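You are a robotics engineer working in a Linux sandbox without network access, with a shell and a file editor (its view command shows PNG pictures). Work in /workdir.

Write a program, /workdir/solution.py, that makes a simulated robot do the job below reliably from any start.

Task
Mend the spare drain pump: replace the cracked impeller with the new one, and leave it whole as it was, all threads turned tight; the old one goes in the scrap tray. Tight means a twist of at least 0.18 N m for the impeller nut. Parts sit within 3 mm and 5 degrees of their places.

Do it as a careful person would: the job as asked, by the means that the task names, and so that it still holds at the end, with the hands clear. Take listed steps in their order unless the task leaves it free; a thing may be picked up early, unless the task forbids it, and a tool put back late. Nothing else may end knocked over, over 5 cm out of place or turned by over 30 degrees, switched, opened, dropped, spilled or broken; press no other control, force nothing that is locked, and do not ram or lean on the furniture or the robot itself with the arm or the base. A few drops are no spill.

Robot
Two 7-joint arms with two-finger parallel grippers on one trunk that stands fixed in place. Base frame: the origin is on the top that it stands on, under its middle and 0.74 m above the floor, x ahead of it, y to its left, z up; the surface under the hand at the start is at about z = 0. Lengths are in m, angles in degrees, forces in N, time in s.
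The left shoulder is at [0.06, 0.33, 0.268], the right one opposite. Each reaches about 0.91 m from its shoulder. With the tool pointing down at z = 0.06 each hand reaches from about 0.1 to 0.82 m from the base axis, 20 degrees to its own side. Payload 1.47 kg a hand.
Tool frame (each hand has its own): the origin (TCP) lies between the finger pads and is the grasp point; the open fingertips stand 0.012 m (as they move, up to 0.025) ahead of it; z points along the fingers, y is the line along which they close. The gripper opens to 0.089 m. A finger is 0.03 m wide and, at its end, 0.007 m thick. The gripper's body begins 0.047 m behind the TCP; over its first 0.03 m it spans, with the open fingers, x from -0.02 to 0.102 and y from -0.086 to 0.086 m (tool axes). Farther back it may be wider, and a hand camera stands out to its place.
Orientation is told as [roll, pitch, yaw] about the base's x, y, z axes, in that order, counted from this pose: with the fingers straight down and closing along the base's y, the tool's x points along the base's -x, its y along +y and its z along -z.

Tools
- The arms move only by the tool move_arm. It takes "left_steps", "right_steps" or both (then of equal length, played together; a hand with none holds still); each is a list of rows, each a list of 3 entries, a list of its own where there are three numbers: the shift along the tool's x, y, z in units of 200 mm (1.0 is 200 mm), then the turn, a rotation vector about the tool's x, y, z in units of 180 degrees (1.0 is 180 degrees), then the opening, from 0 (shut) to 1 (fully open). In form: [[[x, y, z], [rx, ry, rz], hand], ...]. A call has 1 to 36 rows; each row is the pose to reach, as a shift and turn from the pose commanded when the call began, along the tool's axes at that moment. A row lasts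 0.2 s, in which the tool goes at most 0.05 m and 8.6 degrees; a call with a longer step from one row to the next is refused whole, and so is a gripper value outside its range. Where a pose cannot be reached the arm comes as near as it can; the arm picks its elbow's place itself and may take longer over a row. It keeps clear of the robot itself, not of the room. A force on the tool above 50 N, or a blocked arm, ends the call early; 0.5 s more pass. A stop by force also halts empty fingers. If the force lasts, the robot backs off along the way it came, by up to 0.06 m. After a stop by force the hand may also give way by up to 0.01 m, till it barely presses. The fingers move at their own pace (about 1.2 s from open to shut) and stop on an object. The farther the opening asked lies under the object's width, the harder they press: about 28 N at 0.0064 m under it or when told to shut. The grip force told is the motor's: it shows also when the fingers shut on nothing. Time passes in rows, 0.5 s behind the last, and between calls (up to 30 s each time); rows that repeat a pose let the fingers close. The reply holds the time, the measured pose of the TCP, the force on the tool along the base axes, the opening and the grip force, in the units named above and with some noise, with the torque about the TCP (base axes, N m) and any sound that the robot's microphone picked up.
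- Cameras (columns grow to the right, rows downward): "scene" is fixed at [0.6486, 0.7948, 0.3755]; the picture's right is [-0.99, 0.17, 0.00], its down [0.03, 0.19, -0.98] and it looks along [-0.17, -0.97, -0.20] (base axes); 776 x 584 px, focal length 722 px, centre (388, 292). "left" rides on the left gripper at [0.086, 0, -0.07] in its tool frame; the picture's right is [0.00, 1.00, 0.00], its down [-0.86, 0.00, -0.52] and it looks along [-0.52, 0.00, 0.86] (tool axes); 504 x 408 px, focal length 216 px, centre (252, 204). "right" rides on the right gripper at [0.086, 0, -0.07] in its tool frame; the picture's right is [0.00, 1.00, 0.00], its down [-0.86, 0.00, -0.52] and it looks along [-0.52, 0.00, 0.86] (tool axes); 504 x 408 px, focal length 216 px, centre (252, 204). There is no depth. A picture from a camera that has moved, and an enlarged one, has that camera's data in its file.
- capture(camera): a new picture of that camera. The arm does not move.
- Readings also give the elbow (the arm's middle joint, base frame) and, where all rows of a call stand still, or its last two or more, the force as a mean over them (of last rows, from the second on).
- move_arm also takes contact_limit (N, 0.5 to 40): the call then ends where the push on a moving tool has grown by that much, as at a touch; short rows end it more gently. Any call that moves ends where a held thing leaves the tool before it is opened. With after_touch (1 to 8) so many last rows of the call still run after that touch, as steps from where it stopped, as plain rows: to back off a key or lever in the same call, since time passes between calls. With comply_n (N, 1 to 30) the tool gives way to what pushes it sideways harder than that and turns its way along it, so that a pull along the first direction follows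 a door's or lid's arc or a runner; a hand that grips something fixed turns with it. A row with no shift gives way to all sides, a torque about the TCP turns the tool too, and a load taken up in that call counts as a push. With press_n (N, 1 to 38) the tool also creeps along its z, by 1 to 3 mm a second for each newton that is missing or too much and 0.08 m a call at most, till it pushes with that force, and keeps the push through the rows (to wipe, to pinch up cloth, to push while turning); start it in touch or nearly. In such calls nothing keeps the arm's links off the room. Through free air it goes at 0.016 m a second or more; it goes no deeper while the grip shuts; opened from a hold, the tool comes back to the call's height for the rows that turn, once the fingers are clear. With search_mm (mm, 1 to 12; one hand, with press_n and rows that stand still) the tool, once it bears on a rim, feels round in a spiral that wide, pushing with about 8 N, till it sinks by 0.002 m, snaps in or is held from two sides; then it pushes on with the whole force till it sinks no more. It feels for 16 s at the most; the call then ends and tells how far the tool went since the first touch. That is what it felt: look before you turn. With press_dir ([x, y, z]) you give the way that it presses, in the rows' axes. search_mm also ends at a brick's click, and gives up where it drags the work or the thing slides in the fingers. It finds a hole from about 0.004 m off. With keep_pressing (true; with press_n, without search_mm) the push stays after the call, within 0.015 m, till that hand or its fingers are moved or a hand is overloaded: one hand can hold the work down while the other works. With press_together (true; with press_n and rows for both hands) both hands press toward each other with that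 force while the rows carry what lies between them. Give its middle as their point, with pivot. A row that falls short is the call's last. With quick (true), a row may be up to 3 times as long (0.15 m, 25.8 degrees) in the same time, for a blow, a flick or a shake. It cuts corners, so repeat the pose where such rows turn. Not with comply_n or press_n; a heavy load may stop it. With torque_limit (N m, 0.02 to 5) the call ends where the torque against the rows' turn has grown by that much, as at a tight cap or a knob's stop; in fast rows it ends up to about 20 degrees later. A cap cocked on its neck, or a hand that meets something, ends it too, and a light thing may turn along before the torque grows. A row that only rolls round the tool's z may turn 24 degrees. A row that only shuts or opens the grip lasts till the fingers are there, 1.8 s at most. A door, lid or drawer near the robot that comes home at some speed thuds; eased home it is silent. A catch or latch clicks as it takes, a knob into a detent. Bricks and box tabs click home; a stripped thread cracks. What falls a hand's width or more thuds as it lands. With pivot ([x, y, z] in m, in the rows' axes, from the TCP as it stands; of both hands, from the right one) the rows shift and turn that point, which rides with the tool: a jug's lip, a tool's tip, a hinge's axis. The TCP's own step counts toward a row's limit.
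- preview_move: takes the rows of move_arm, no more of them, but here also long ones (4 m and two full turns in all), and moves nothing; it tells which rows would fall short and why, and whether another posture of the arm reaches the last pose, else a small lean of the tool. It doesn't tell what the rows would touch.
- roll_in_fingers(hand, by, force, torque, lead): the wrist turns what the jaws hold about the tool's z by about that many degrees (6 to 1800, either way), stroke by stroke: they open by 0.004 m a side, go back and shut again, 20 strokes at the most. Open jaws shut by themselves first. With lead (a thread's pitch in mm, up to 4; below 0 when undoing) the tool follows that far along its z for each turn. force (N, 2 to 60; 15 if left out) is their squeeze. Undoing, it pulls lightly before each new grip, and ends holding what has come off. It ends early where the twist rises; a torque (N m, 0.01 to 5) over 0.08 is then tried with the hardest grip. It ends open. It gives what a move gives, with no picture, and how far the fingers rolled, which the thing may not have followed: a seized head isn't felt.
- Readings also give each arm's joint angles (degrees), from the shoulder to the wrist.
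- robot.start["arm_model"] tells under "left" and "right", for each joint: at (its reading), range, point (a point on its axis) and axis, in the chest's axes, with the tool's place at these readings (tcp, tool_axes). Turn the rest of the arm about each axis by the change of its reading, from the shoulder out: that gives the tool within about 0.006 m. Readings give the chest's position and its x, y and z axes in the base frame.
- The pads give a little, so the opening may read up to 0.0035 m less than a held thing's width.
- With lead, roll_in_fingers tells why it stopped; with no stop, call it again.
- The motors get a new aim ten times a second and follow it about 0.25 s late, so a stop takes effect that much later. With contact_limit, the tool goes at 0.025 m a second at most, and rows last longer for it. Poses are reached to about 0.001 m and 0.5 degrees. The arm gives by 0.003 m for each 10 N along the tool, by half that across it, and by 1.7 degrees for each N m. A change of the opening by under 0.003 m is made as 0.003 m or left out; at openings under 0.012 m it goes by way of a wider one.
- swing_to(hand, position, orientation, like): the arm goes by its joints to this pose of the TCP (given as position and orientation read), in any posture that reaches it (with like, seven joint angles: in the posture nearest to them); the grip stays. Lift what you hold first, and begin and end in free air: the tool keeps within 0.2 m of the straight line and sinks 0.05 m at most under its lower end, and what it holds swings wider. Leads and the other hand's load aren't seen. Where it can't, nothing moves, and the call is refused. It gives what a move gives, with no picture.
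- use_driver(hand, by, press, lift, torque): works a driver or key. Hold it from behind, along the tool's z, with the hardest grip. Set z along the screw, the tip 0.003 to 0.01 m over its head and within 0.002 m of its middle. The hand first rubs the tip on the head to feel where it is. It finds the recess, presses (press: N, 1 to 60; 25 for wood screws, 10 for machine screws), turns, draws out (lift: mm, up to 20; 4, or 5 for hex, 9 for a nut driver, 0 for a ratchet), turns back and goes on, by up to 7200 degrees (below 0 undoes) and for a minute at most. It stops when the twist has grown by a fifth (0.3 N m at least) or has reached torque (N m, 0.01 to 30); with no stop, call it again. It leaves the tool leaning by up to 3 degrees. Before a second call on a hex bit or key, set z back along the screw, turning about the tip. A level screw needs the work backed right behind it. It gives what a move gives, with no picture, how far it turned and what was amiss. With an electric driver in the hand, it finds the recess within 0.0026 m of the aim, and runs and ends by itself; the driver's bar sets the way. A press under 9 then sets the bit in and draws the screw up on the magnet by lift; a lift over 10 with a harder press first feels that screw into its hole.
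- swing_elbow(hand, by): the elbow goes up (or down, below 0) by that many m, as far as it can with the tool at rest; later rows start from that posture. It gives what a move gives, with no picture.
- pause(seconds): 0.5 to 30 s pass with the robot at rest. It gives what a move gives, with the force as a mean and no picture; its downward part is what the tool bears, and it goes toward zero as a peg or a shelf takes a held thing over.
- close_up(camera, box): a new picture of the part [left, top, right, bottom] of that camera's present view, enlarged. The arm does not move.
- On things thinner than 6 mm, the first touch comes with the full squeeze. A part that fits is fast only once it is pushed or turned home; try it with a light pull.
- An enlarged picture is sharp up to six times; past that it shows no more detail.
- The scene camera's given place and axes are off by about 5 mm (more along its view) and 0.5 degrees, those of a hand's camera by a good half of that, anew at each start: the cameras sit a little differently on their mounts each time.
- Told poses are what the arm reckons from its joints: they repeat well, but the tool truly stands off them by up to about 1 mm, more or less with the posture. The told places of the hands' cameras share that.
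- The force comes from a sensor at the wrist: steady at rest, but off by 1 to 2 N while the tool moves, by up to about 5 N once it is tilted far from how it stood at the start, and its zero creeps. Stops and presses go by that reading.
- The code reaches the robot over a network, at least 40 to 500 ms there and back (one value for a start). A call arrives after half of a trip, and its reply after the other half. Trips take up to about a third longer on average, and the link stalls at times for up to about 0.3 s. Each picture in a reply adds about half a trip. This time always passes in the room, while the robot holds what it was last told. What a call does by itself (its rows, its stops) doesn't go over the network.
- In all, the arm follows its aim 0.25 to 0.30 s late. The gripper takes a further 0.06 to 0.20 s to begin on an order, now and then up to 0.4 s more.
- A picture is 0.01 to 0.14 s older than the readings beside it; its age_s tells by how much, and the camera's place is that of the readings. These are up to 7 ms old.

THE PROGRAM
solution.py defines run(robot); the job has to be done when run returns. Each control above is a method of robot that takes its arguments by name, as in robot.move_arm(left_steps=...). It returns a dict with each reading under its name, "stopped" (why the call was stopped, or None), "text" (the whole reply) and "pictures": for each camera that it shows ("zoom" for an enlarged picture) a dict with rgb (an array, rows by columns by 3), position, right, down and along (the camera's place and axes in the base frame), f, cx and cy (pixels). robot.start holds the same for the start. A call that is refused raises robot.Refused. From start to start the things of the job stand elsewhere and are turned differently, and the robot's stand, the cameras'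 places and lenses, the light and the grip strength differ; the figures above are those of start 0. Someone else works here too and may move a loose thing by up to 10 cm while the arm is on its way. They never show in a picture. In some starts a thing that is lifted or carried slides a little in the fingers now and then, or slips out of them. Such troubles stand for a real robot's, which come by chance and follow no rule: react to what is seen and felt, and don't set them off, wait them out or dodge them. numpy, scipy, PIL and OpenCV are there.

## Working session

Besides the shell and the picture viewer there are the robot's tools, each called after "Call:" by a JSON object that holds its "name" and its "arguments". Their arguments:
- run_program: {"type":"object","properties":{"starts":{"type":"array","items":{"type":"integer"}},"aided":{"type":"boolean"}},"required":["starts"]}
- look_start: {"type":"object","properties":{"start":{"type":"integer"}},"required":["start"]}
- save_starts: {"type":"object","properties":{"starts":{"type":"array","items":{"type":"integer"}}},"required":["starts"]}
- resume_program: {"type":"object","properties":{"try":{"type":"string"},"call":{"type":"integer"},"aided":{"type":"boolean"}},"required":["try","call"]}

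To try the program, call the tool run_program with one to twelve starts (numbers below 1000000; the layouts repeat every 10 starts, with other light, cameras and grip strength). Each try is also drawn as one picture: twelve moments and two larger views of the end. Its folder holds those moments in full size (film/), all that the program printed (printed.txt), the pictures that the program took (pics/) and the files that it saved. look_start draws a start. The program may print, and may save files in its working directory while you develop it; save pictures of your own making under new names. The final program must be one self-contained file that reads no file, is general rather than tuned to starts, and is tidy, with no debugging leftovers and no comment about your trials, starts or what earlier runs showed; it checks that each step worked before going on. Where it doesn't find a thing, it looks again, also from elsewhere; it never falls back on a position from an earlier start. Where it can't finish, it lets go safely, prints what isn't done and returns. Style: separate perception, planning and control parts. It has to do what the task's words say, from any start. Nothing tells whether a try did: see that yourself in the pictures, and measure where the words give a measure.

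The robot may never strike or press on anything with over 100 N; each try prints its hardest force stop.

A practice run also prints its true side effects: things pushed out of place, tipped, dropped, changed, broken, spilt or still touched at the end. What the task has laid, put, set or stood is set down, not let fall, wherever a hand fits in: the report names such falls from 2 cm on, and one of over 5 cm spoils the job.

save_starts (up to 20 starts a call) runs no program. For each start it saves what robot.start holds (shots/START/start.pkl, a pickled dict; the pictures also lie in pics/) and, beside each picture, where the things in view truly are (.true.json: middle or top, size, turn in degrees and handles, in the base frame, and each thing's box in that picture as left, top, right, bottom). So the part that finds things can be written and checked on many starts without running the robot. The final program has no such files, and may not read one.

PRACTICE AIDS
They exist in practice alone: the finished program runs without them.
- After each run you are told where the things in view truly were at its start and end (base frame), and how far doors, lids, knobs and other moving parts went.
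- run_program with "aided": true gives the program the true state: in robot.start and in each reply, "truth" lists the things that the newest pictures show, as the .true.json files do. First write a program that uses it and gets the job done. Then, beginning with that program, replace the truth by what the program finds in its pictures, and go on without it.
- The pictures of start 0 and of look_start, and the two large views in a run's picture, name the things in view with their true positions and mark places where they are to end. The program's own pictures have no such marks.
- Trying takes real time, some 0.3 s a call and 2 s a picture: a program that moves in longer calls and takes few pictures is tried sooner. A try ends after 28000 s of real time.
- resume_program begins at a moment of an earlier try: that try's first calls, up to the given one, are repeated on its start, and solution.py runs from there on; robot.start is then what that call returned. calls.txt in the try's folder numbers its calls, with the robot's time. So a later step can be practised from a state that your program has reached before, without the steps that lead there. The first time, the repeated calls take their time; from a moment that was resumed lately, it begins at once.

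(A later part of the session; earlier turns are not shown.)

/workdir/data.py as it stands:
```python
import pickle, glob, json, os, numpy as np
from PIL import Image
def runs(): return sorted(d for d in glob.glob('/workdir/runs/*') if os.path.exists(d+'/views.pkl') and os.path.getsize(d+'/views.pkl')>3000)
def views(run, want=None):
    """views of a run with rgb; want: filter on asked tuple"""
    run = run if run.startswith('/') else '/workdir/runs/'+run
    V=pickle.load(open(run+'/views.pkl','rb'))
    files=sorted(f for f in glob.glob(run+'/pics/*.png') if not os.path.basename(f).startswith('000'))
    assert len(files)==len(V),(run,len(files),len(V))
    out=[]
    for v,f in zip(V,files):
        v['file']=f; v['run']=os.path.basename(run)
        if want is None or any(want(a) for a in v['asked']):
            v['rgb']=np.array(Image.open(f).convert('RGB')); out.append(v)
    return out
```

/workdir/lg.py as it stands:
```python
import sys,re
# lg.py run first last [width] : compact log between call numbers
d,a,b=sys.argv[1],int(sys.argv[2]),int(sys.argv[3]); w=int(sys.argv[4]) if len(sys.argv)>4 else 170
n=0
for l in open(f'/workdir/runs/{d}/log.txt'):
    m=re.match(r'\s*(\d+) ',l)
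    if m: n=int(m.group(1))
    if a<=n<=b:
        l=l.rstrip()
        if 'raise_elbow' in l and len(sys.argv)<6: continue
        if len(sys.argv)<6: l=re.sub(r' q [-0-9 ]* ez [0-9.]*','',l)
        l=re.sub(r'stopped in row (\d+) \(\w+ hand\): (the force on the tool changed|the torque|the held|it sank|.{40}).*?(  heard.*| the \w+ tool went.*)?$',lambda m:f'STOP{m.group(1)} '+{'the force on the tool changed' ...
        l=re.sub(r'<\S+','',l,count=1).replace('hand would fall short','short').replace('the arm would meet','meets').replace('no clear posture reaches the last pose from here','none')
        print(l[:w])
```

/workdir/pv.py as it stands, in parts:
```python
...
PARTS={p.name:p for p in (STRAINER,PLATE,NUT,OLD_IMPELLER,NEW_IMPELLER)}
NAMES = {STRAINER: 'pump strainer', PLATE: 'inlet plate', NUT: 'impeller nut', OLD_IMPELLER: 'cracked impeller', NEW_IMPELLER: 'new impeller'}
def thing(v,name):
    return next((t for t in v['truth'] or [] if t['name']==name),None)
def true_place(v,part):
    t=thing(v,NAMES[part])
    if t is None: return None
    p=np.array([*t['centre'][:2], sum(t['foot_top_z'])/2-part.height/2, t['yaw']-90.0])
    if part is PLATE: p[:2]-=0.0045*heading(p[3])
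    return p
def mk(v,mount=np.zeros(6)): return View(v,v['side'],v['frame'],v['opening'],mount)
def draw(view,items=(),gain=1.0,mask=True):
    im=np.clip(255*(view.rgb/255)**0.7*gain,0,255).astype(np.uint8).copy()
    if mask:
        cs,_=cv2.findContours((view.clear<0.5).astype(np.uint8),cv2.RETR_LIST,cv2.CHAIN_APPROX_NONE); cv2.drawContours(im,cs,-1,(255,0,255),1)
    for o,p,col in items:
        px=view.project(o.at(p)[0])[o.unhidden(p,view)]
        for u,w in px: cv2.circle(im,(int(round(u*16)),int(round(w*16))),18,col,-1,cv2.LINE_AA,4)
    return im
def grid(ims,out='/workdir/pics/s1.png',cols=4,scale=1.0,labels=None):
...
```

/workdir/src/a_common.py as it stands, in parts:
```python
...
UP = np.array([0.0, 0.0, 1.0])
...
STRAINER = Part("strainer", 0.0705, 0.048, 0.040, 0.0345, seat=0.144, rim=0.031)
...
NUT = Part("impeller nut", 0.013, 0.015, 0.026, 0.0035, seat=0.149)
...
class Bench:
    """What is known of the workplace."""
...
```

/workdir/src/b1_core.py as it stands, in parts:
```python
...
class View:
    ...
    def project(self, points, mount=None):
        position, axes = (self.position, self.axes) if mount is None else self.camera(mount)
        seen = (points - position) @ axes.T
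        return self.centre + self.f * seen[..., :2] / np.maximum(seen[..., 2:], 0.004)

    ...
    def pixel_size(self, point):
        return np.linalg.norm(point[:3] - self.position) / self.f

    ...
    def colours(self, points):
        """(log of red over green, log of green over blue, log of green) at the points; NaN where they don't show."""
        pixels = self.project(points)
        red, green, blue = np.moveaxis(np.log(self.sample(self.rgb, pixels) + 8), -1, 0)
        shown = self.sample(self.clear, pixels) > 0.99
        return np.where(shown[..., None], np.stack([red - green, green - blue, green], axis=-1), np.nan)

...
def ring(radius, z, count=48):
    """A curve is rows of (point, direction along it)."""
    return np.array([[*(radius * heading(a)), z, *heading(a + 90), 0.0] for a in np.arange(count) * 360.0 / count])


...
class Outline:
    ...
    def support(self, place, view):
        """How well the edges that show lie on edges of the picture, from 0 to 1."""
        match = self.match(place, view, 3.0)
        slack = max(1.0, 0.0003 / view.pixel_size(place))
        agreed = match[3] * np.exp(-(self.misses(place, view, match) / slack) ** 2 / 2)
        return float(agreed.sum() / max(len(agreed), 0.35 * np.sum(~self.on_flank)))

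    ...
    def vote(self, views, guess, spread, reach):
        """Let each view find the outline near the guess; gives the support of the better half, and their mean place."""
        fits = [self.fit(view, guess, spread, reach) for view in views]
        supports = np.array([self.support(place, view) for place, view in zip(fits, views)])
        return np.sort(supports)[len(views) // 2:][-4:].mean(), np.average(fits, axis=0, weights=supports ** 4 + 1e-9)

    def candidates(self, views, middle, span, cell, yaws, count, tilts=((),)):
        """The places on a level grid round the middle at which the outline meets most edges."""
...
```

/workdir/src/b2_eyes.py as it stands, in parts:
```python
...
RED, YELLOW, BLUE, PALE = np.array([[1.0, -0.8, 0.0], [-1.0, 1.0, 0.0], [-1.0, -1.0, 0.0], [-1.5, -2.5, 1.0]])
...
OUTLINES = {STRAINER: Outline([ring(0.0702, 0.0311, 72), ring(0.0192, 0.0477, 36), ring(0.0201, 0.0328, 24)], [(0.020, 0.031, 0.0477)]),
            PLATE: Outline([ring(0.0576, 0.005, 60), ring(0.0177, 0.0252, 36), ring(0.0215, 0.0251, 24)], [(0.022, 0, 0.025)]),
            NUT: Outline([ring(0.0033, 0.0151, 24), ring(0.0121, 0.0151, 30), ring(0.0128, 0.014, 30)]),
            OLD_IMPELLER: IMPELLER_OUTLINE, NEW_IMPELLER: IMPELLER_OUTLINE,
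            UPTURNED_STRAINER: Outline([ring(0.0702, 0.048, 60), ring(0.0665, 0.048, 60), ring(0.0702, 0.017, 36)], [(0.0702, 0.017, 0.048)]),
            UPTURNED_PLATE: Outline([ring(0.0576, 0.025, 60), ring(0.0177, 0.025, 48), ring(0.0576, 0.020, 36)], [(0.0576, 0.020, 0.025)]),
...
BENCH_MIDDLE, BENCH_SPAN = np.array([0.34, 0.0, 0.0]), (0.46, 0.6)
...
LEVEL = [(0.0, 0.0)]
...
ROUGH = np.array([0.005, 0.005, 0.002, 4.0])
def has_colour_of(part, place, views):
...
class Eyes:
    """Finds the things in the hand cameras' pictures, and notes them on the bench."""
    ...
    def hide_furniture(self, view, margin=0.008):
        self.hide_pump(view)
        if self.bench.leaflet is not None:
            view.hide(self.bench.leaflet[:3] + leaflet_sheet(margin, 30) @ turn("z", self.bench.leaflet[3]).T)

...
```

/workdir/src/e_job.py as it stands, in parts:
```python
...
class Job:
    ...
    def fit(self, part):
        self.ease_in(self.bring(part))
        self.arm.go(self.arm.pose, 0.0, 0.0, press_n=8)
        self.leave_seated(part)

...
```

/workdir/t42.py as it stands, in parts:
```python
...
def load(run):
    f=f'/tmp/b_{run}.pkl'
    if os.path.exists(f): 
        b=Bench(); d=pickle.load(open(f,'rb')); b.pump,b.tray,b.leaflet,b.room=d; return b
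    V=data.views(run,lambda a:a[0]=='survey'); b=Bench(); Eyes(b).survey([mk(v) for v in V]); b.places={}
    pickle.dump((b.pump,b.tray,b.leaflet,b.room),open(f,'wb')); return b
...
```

View /workdir/runs/035_start75/film.png

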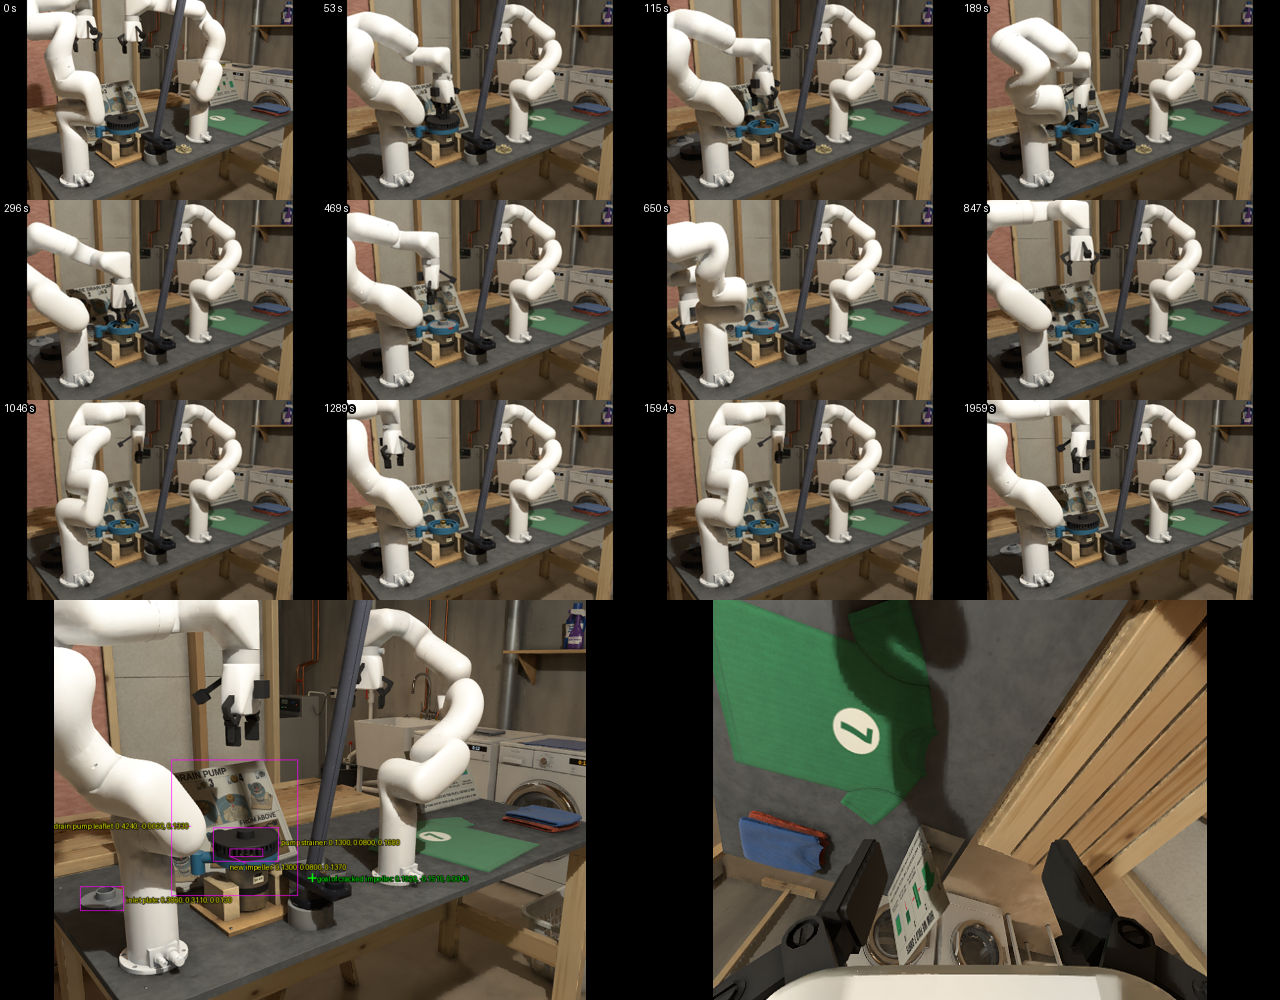

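```bash
cd /workdir && cat > t45.py <<'E'
from pv import *
V=[v for v in data.views('035_start75') if 209<=v['n']<=300]
W=[v for v in V if v['asked'] and (v['asked'][0][0]=='locate' or v['n'] in(211,218))][:12]
grid([draw(mk(v,v['mount']),mask=False) if v['rgb'].shape[1]==504 else cv2.resize(draw(mk(v,v['mount']),mask=False),(504,408)) for v in W],cols=3,labels=[str(v['n']) for v in W],scale=0.85)
E
python3 t45.py; python3 lg.py 035_start75 240 975 150 | grep -B1 -A3 " grip 1 " | cut -c1-150 | head -40;  python3 lg.py 035_start75 940 956 150 | cut -c1-150
```

```text
372 734.2 l grip 6 contact=5 p 0.1308 0.0796 0.1733 o 0.2 0.0 105.0 F -0.3 -0.1 -0.3 Tz 0.0 w 0.0624 g 0.0 |
373 736.2 l grip 1 p 0.1309 0.0796 0.1734 o 0.2 0.0 105.0 F -0.4 -0.2 -0.2 Tz 0.01 w 0.0424 g 27.0 |
374 737.7 l lift 4 p 0.1306 0.0789 0.1898 o 0.2 0.0 105.0 F -0.3 0.3 -0.8 Tz -0.01 w 0.0424 g 27.3 |
375 738.5 l lift 1 p 0.1303 0.0795 0.2128 o -0.5 0.0 105.5 F -0.6 0.4 -1.2 Tz -0.02 w 0.0424 g 27.6 |
      hold [-0.0058  0.      0.0576] 209.0 0.5 change [-0.0055  0.     -0.0006] 0.0 [np.float64(0.43)] true None
--
916 1884.0 l grip 6 contact=5 p 0.2529 0.3349 0.0601 o 0.0 -12.0 -178.5 F -0.1 0.5 0.2 Tz 0.01 w 0.0619 g 0.1 |
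917 1885.6 l grip 1 p 0.2528 0.3349 0.0601 o 0.0 -12.0 -178.5 F -0.4 0.4 0.1 Tz 0.0 w 0.0393 g 27.6 |
918 1887.1 l lift 4 p 0.2535 0.335 0.0763 o 0.0 -12.0 -178.5 F -0.3 0.7 -1.4 Tz 0.01 w 0.0393 g 27.1 |
919 1887.9 l lift 1 p 0.2571 0.3355 0.0999 o 0.0 -12.0 -178.5 F 0.1 0.6 -1.1 Tz 0.01 w 0.0393 g 27.2 |
      hold None [np.float64(0.21)] true None
--
956 1929.5 l grip 6 contact=5 p 0.4769 0.327 0.0586 o 0.3 0.2 179.8 F -0.3 0.7 -0.4 Tz -0.01 w 0.0619 g 0.0 |
957 1930.9 l grip 1 p 0.4769 0.327 0.0587 o 0.3 0.1 179.8 F -0.2 0.2 0.2 Tz 0.01 w 0.0393 g 27.7 |
958 1932.4 l lift 4 p 0.4776 0.3269 0.0739 o -0.4 0.0 179.8 F -0.3 0.8 -1.3 Tz -0.01 w 0.0393 g 28.0 |
959 1933.2 l lift 1 p 0.4766 0.3271 0.0977 o -0.1 0.3 -179.7 F -0.7 0.3 -1.3 Tz -0.01 w 0.0393 g 28.0 |
      hold [0.001  0.     0.0555] 324.4 0.0 change [ 0.001   0.     -0.0026] -0.0 [np.float64(0.79)] true None
941 1908.8 l set_down 1 p 0.4377 0.3296 0.0779 o 0.3 -16.5 180.0 F 0.0 0.5 -0.8 Tz 0.03 w 0.0387 g 27.5 |
942 1910.1 l lower 7 contact=4 p 0.4391 0.3291 0.0731 o -0.2 -16.2 -179.9 F -0.2 0.3 1.1 Tz 0.02 w 0.0387 g 26.9 | STOP4 touch
943 1911.7 l lift 4 p 0.4386 0.3296 0.089 o -0.2 -16.1 -179.9 F -0.2 0.2 -0.6 Tz -0.01 w 0.0387 g 26.8 |
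944 1912.6 l lift 1 p 0.4504 0.3298 0.1315 o -0.2 -16.2 -179.9 F -0.3 0.6 -1.0 Tz 0.01 w 0.0387 g 26.3 |
946 1915.7 l travel 12 p 0.4864 0.3403 0.1192 o 0.3 -12.2 -120.4 F -0.8 1.1 -1.3 Tz 0.03 w 0.0387 g 26.5 |
      hold None [np.float64(0.0)] true None
949 1917.9 l set_down 1 p 0.4794 0.3291 0.0785 o -0.3 -12.2 -119.8 F -0.7 1.3 -1.0 Tz 0.02 w 0.0387 g 26.9 |
950 1919.5 l lower 7 contact=4 p 0.4797 0.3292 0.0646 o 0.1 -11.8 -120.0 F -0.5 0.7 0.9 Tz 0.02 w 0.0387 g 26.3 | STOP5 touch
951 1921.2 l release 3 p 0.4857 0.3396 0.1237 o 0.2 -11.8 -120.0 F -0.8 1.1 0.0 Tz 0.02 w 0.0619 g 0.1 |
953 1925.3 l travel 13 p 0.4795 0.3297 0.1178 o 0.0 -0.3 179.7 F -0.3 0.8 -0.3 Tz -0.01 w 0.0889 g 0.0 |
      measure strainer [  0.477    0.3272   0.     504.4151] 0.75 true None
955 1927.6 l grip 3 p 0.4773 0.3278 0.0818 o 0.0 -0.2 -179.7 F -0.2 0.7 -0.4 Tz -0.01 w 0.0619 g 0.1 |
956 1929.5 l grip 6 contact=5 p 0.4769 0.327 0.0586 o 0.3 0.2 179.8 F -0.3 0.7 -0.4 Tz -0.01 w 0.0619 g 0.0 |
```

View /workdir/pics/s1.png

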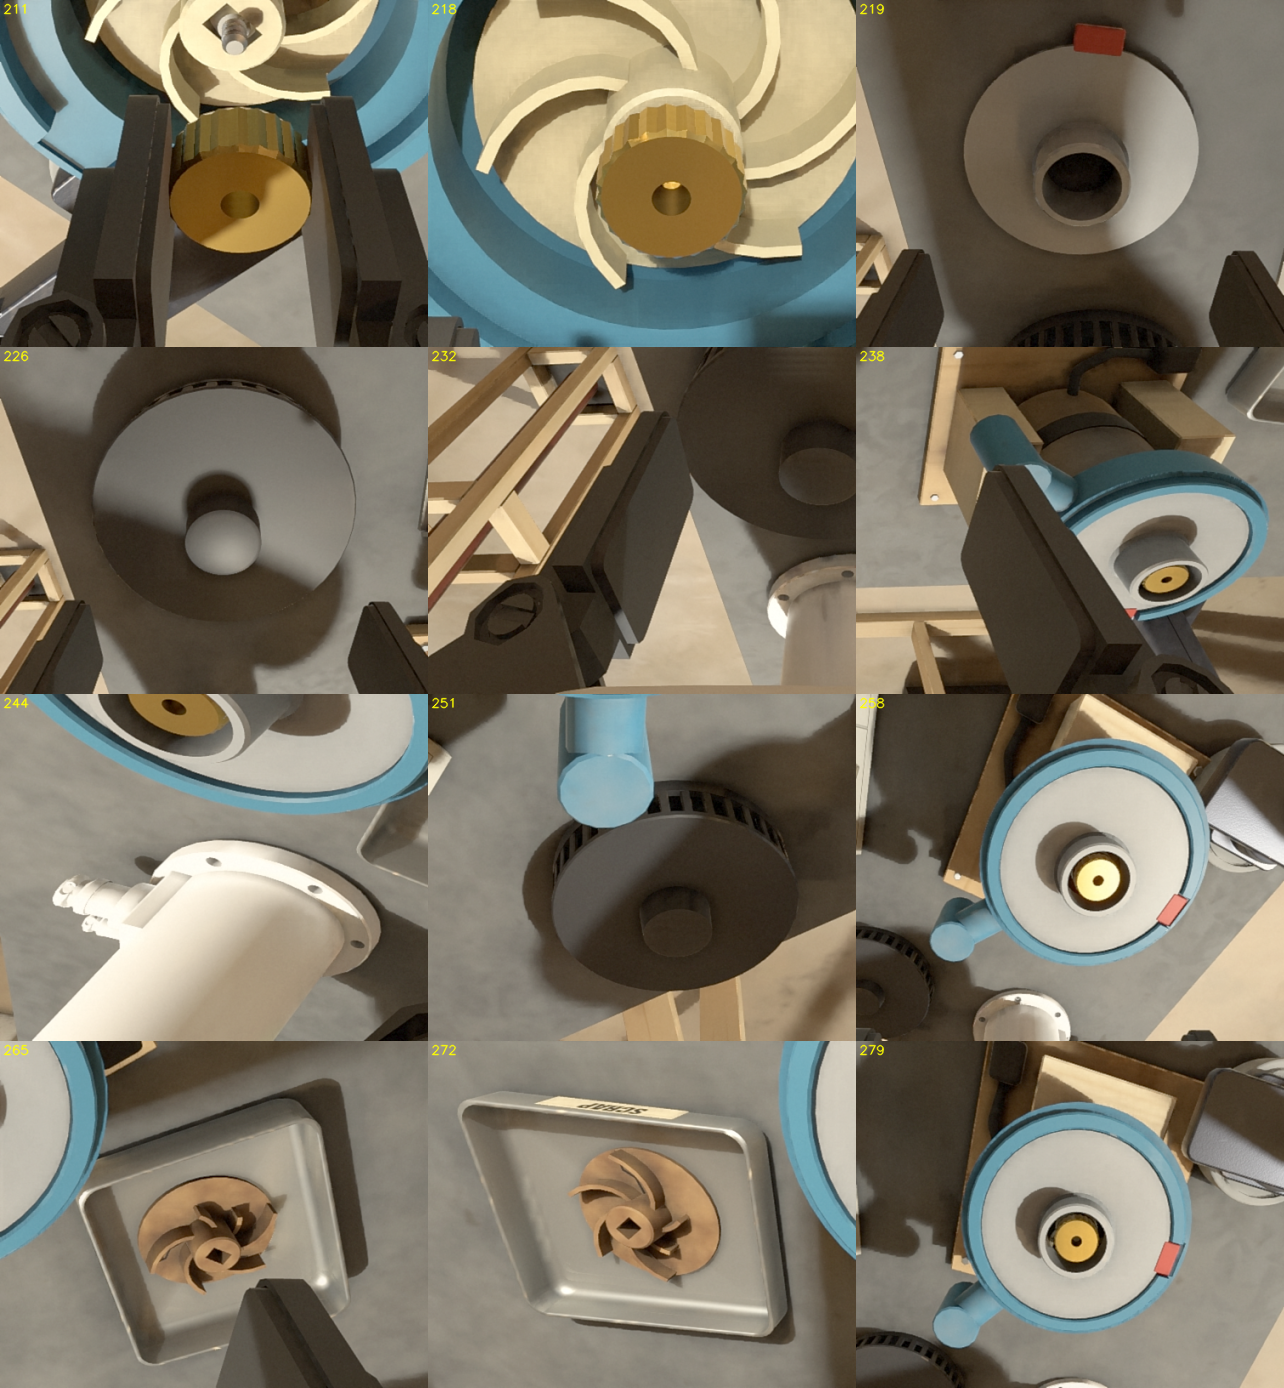

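```bash
cd /workdir && sed -i "s|files=sorted(f for f in glob.glob(run+'/pics/\*.png') if not os.path.basename(f).startswith('000'))|files=sorted((f for f in glob.glob(run+'/pics/*.png') if not os.path.basename(f).startswith('000')),key=lambda f:int(os.path.basename(f).split('_')[0]))|" data.py && cat > t45.py <<'E'
from pv import *
import pickle
V=[v for v in data.views('035_start75') if 209<=v['n']<=330]
W=[v for v in V if v['asked'] and (v['asked'][0][0]=='locate')][:12]
true=np.array([0.2475,0.335,0,0]); ims=[]
for v in W:
    vw=mk(v,v['mount']); b=Bench(**pickle.loads(v['bench'])); E=Eyes(b); E.hide_furniture(vw,-0.03)
    o=OUTLINES[STRAINER]; s,p=o.vote([vw],np.append(true,[0,0]),np.append(ROUGH,[5.,5.]),0.007)
    C=o.candidates([vw],BENCH_MIDDLE+UP*.003,BENCH_SPAN,.003,np.zeros(1),12,LEVEL)
    print(v['n'],round(s,2),p,has_colour_of(STRAINER,p,[vw]),[k for k,c in enumerate(C) if np.linalg.norm(c[:2]-true[:2])<.015], np.nanmedian(vw.colours(p[:3]+ring(.046,.017,36)[:,:3]),axis=0))
    ims.append(draw(vw,[(o,p,(0,255,0))]))
grid(ims,cols=3,labels=[str(v['n']) for v in W],scale=0.85)
E
python3 t45.py 2>&1 | grep -v Warn
```

```text
  print(v['n'],round(s,2),p,has_colour_of(STRAINER,p,[vw]),[k for k,c in enumerate(C) if np.linalg.norm(c[:2]-true[:2])<.015], np.nanmedian(vw.colours(p[:3]+ring(.046,.017,36)[:,:3]),axis=0))
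219 0.69 [ 0.2524  0.3354 -0.0009  0.0005 -0.0729  0.0309] False [0, 4] [0.2234 0.3439 3.2892]
226 0.58 [ 0.2535  0.3347 -0.0003 -0.0009 -0.304   0.6583] False [0, 4] [0.2398 0.3806 3.2206]
232 0.5 [0.2527 0.3366 0.0002 0.0019 0.4204 0.853 ] False [0] [0.2336 0.362  3.1456]
238 0.7 [ 0.2519  0.3349  0.0005 -0.0028  0.0673 -0.6188] False [0] [0.2057 0.281  3.1998]
244 0.62 [ 0.2529  0.3344  0.0002 -0.0039  0.1573  0.14  ] False [0] [0.2387 0.3268 3.1034]
251 0.0 [0.2475 0.335  0.     0.     0.     0.    ] False [] [nan nan nan]
258 0.67 [ 0.2518  0.3357  0.0006 -0.0009  0.2928 -0.1262] False [0, 1] [0.2261 0.2996 3.1715]
265 0.61 [ 0.2526  0.334   0.0003 -0.0031  0.0769 -0.1239] False [0, 4] [0.2307 0.3144 3.1141]
272 0.0 [0.2475 0.335  0.     0.     0.     0.    ] False [] [nan nan nan]
279 0.65 [ 0.2517  0.3365  0.0006 -0.0038  0.2414  0.0711] False [0, 2, 4] [0.223  0.3129 3.1771]
285 0.59 [ 0.254   0.3339 -0.0004  0.0001 -1.0037  0.9129] False [0] [0.2531 0.3533 3.2107]
291 0.48 [ 0.2527  0.3365 -0.0003 -0.0005  0.4802  1.4264] False [1] [0.2398 0.3459 3.1611]
```

View /workdir/pics/s1.png

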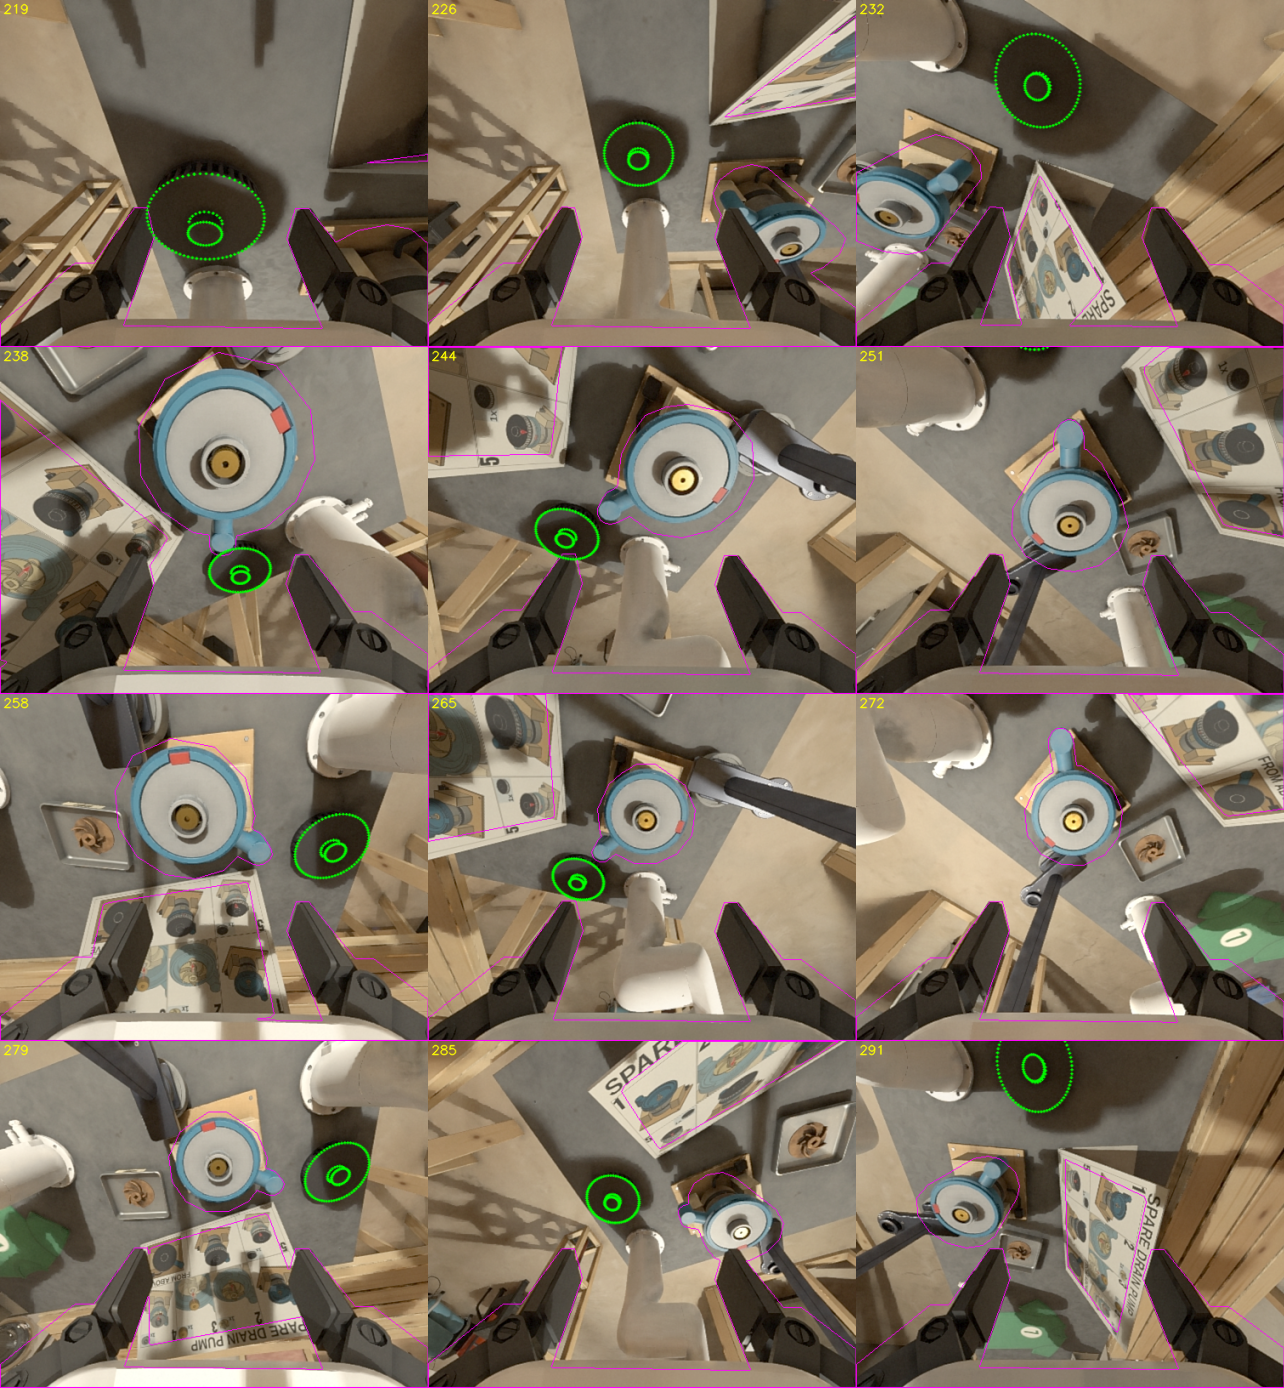

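```bash
cd /workdir && cat > t46.py <<'E'
from pv import *
import pickle,sys,glob,warnings; warnings.simplefilter('ignore')
out=[]
runs=[d for d in sorted(glob.glob('runs/02[2-9]*')+glob.glob('runs/03*')) if os.path.exists(d+'/views.pkl') and os.path.getsize(d+'/views.pkl')>3000][int(sys.argv[1])::2]
for d in runs:
    try: V=pickle.load(open(d+'/views.pkl','rb'))
    except Exception: continue
    files=sorted((f for f in glob.glob(d+'/pics/*.png') if not os.path.basename(f).startswith('000')),key=lambda f:int(os.path.basename(f).split('_')[0]))
    if len(files)!=len(V): continue
    n=0
    for v,f in zip(V,files):
        todo=[]
        if v.get('truth'):
            for part in PARTS.values():
                t=thing(v,NAMES[part])
                if t and t['tilt']<3: todo.append((part,true_place(v,part)))
        elif 'result' in v and v['result'][0]>.6 and v['result'][1] in PARTS: todo.append((PARTS[v['result'][1]],v['result'][2][:4]))
        if not todo: continue
        n+=1
        if n>70: break
        v['rgb']=np.array(Image.open(f).convert('RGB')); vw=mk(v,v.get('mount',np.zeros(6)))
        for part,p in todo:
            px=vw.project(p[:3])
            if not(0<px[0]<504 and 0<px[1]<408) and vw.rgb.shape[1]==504: continue
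            if part.radius/vw.pixel_size(p)<8: continue
            o=OUTLINES[part]; p=o.fit(vw,p,ROUGH,0.003); s=o.support(p,vw)
            if s<.5: continue
            radius, z = (0.0115, 0.006) if part is NUT else (0.65 * part.radius, part.boss / 2)
            c=vw.colours(p[:3] + ring(radius, z, 36)[:, :3])
            if np.isnan(c).all(): continue
            out.append((part.name,os.path.basename(d),v['n'] if 'n' in v else -1,s,p[2],*np.nanmedian(c,axis=0),np.nanpercentile(c@YELLOW,85),has_colour_of(part,p,[vw])))
pickle.dump(out,open(f'/tmp/col{sys.argv[1]}.pkl','wb'))
E
(python3 t46.py 0 & python3 t46.py 1; wait) 2>&1 | tail -5; cat > t47.py <<'E'
import pickle,numpy as np
from PIL import Image; import cv2
D=pickle.load(open('/tmp/col0.pkl','rb'))+pickle.load(open('/tmp/col1.pkl','rb'))
np.set_printoptions(precision=2,suppress=True,linewidth=160)
col={'strainer':(255,255,255),'inlet plate':(100,160,255),'impeller nut':(255,220,0),'cracked impeller':(255,80,40),'new impeller':(100,255,100)}
im=np.zeros((600,1200,3),np.uint8)
for n in col:
    A=np.array([d[3:] for d in D if d[0]==n],float); print(n,len(A),'rejected',int((A[:,-1]==0).sum()))
    for k,l in zip((2,3,4,5),('red','yellow','light','Y85')): print('   ',l,np.percentile(A[:,k],[0,.5,5,50,95,99.5,100]))
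    print('    r-y/2',np.percentile(A[:,2]-A[:,3]/2,[0,.5,5,50,95,99.5,100]))
    print('   ',[(d[1][:3]+d[1][9:],d[2],*np.round(d[3:9],2).tolist()) for d in D if d[0]==n and not d[-1]][:6])
    for a in A:
        cv2.circle(im,(int(120+a[3]*400),int(450-a[2]*500)),1,col[n],-1); cv2.circle(im,(int(720+a[3]*400),int(600-(a[4]-2.8)*200)),1,col[n],-1)
for y in np.arange(-.2,1.1,.2):
    for x0 in(120,720): cv2.putText(im,f'{y:.1f}',(int(x0+y*400)-10,595),0,.4,(200,200,200))
for r in np.arange(-.2,.9,.2): cv2.putText(im,f'{r:.1f}',(0,int(450-r*500)),0,.4,(200,200,200))
for l in np.arange(3,5.8,.5): cv2.putText(im,f'{l:.1f}',(600,int(600-(l-2.8)*200)),0,.4,(200,200,200))
Image.fromarray(im).save('pics/s1.png')
E
python3 t47.py
```

```text
strainer 1036 rejected 5
    red [-0.03 -0.02  0.    0.06  0.15  0.24  0.26]
    yellow [-0.05 -0.04 -0.01  0.04  0.14  0.27  0.3 ]
    light [3.29 3.35 3.76 4.32 4.88 5.06 5.18]
    Y85 [-0.07 -0.06 -0.03  0.01  0.1   0.18  0.38]
    r-y/2 [-0.02 -0.02 -0.    0.04  0.08  0.12  0.14]
    [('02953', 73, 0.53, -0.0, 0.24, 0.26, 3.69, 0.1), ('03575', 650, 0.64, 0.0, 0.17, 0.27, 3.34, 0.14), ('03575', 914, 0.62, -0.0, 0.2, 0.3, 3.48, 0.14), ('02324', 37, 0.71, 0.19, 0.24, 0.27, 3.59, 0.1), ('02334', 38, 0.7, 0.19, 0.23, 0.28, 3.58, 0.13)]
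inlet plate 543 rejected 0
    red [-0.03 -0.03 -0.02  0.04  0.15  0.19  0.23]
    yellow [-0.02 -0.02 -0.01  0.04  0.16  0.23  0.26]
    light [3.87 3.91 4.08 5.2  5.4  5.49 5.56]
    Y85 [-0.05 -0.04 -0.03  0.01  0.05  0.28  0.36]
    r-y/2 [-0.03 -0.03 -0.02  0.02  0.08  0.11  0.12]
    []
impeller nut 642 rejected 10
    red [0.   0.   0.03 0.32 0.43 0.51 0.53]
    yellow [0.02 0.03 0.14 0.82 0.94 1.19 1.33]
    light [2.96 3.09 3.9  4.47 5.46 5.56 5.57]
    Y85 [0.   0.05 0.47 0.58 0.79 1.04 1.14]
    r-y/2 [-0.24 -0.2  -0.15 -0.09  0.01  0.15  0.18]
    [('02651', 46, 0.86, 0.15, 0.08, 0.07, 5.38, 0.25), ('02756', 42, 0.83, 0.15, 0.05, 0.08, 5.15, 0.05), ('02756', 46, 0.85, 0.15, 0.04, 0.06, 5.42, 0.04), ('02758', 41, 0.84, 0.15, 0.04, 0.06, 5.36, 0.08), ('02761', 43, 0.82, 0.15, 0.04, 0.06, 5.39, 0.16), ('02764', 40, 0.84, 0.15, 0.06, 0.09, 5.16, 0.06)]
cracked impeller 443 rejected 13
    red [0.23 0.24 0.26 0.32 0.45 0.51 0.52]
    yellow [0.19 0.22 0.27 0.36 0.47 0.5  0.51]
    light [2.98 3.07 3.29 4.41 4.71 4.85 4.92]
    Y85 [-0.04 -0.03  0.01  0.08  0.51  0.57  0.58]
    r-y/2 [0.05 0.06 0.09 0.14 0.23 0.28 0.3 ]
    [('02331', 80, 0.59, 0.12, 0.3, 0.44, 4.58, 0.52), ('02754', 127, 0.6, 0.12, 0.28, 0.43, 4.63, 0.58), ('02754', 162, 0.6, 0.13, 0.27, 0.39, 4.61, 0.49), ('02754', 167, 0.6, 0.12, 0.26, 0.37, 4.66, 0.41), ('02754', 181, 0.56, 0.12, 0.3, 0.48, 4.4, 0.49), ('02756', 114, 0.58, 0.13, 0.29, 0.47, 4.58, 0.53)]
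new impeller 823 rejected 2
    red [-0.12  0.02  0.05  0.11  0.2   0.27  0.3 ]
    yellow [0.   0.1  0.15 0.27 0.41 0.47 0.51]
    light [3.7  3.91 4.29 5.08 5.32 5.45 5.56]
    Y85 [0.05 0.07 0.12 0.23 0.35 0.53 0.67]
    r-y/2 [-0.12 -0.08 -0.06 -0.02  0.03  0.07  0.17]
    [('02211', 154, 0.72, 0.04, 0.27, 0.38, 4.07, 0.17), ('02759', 184, 0.52, 0.0, 0.26, 0.19, 4.31, 0.06)]
```

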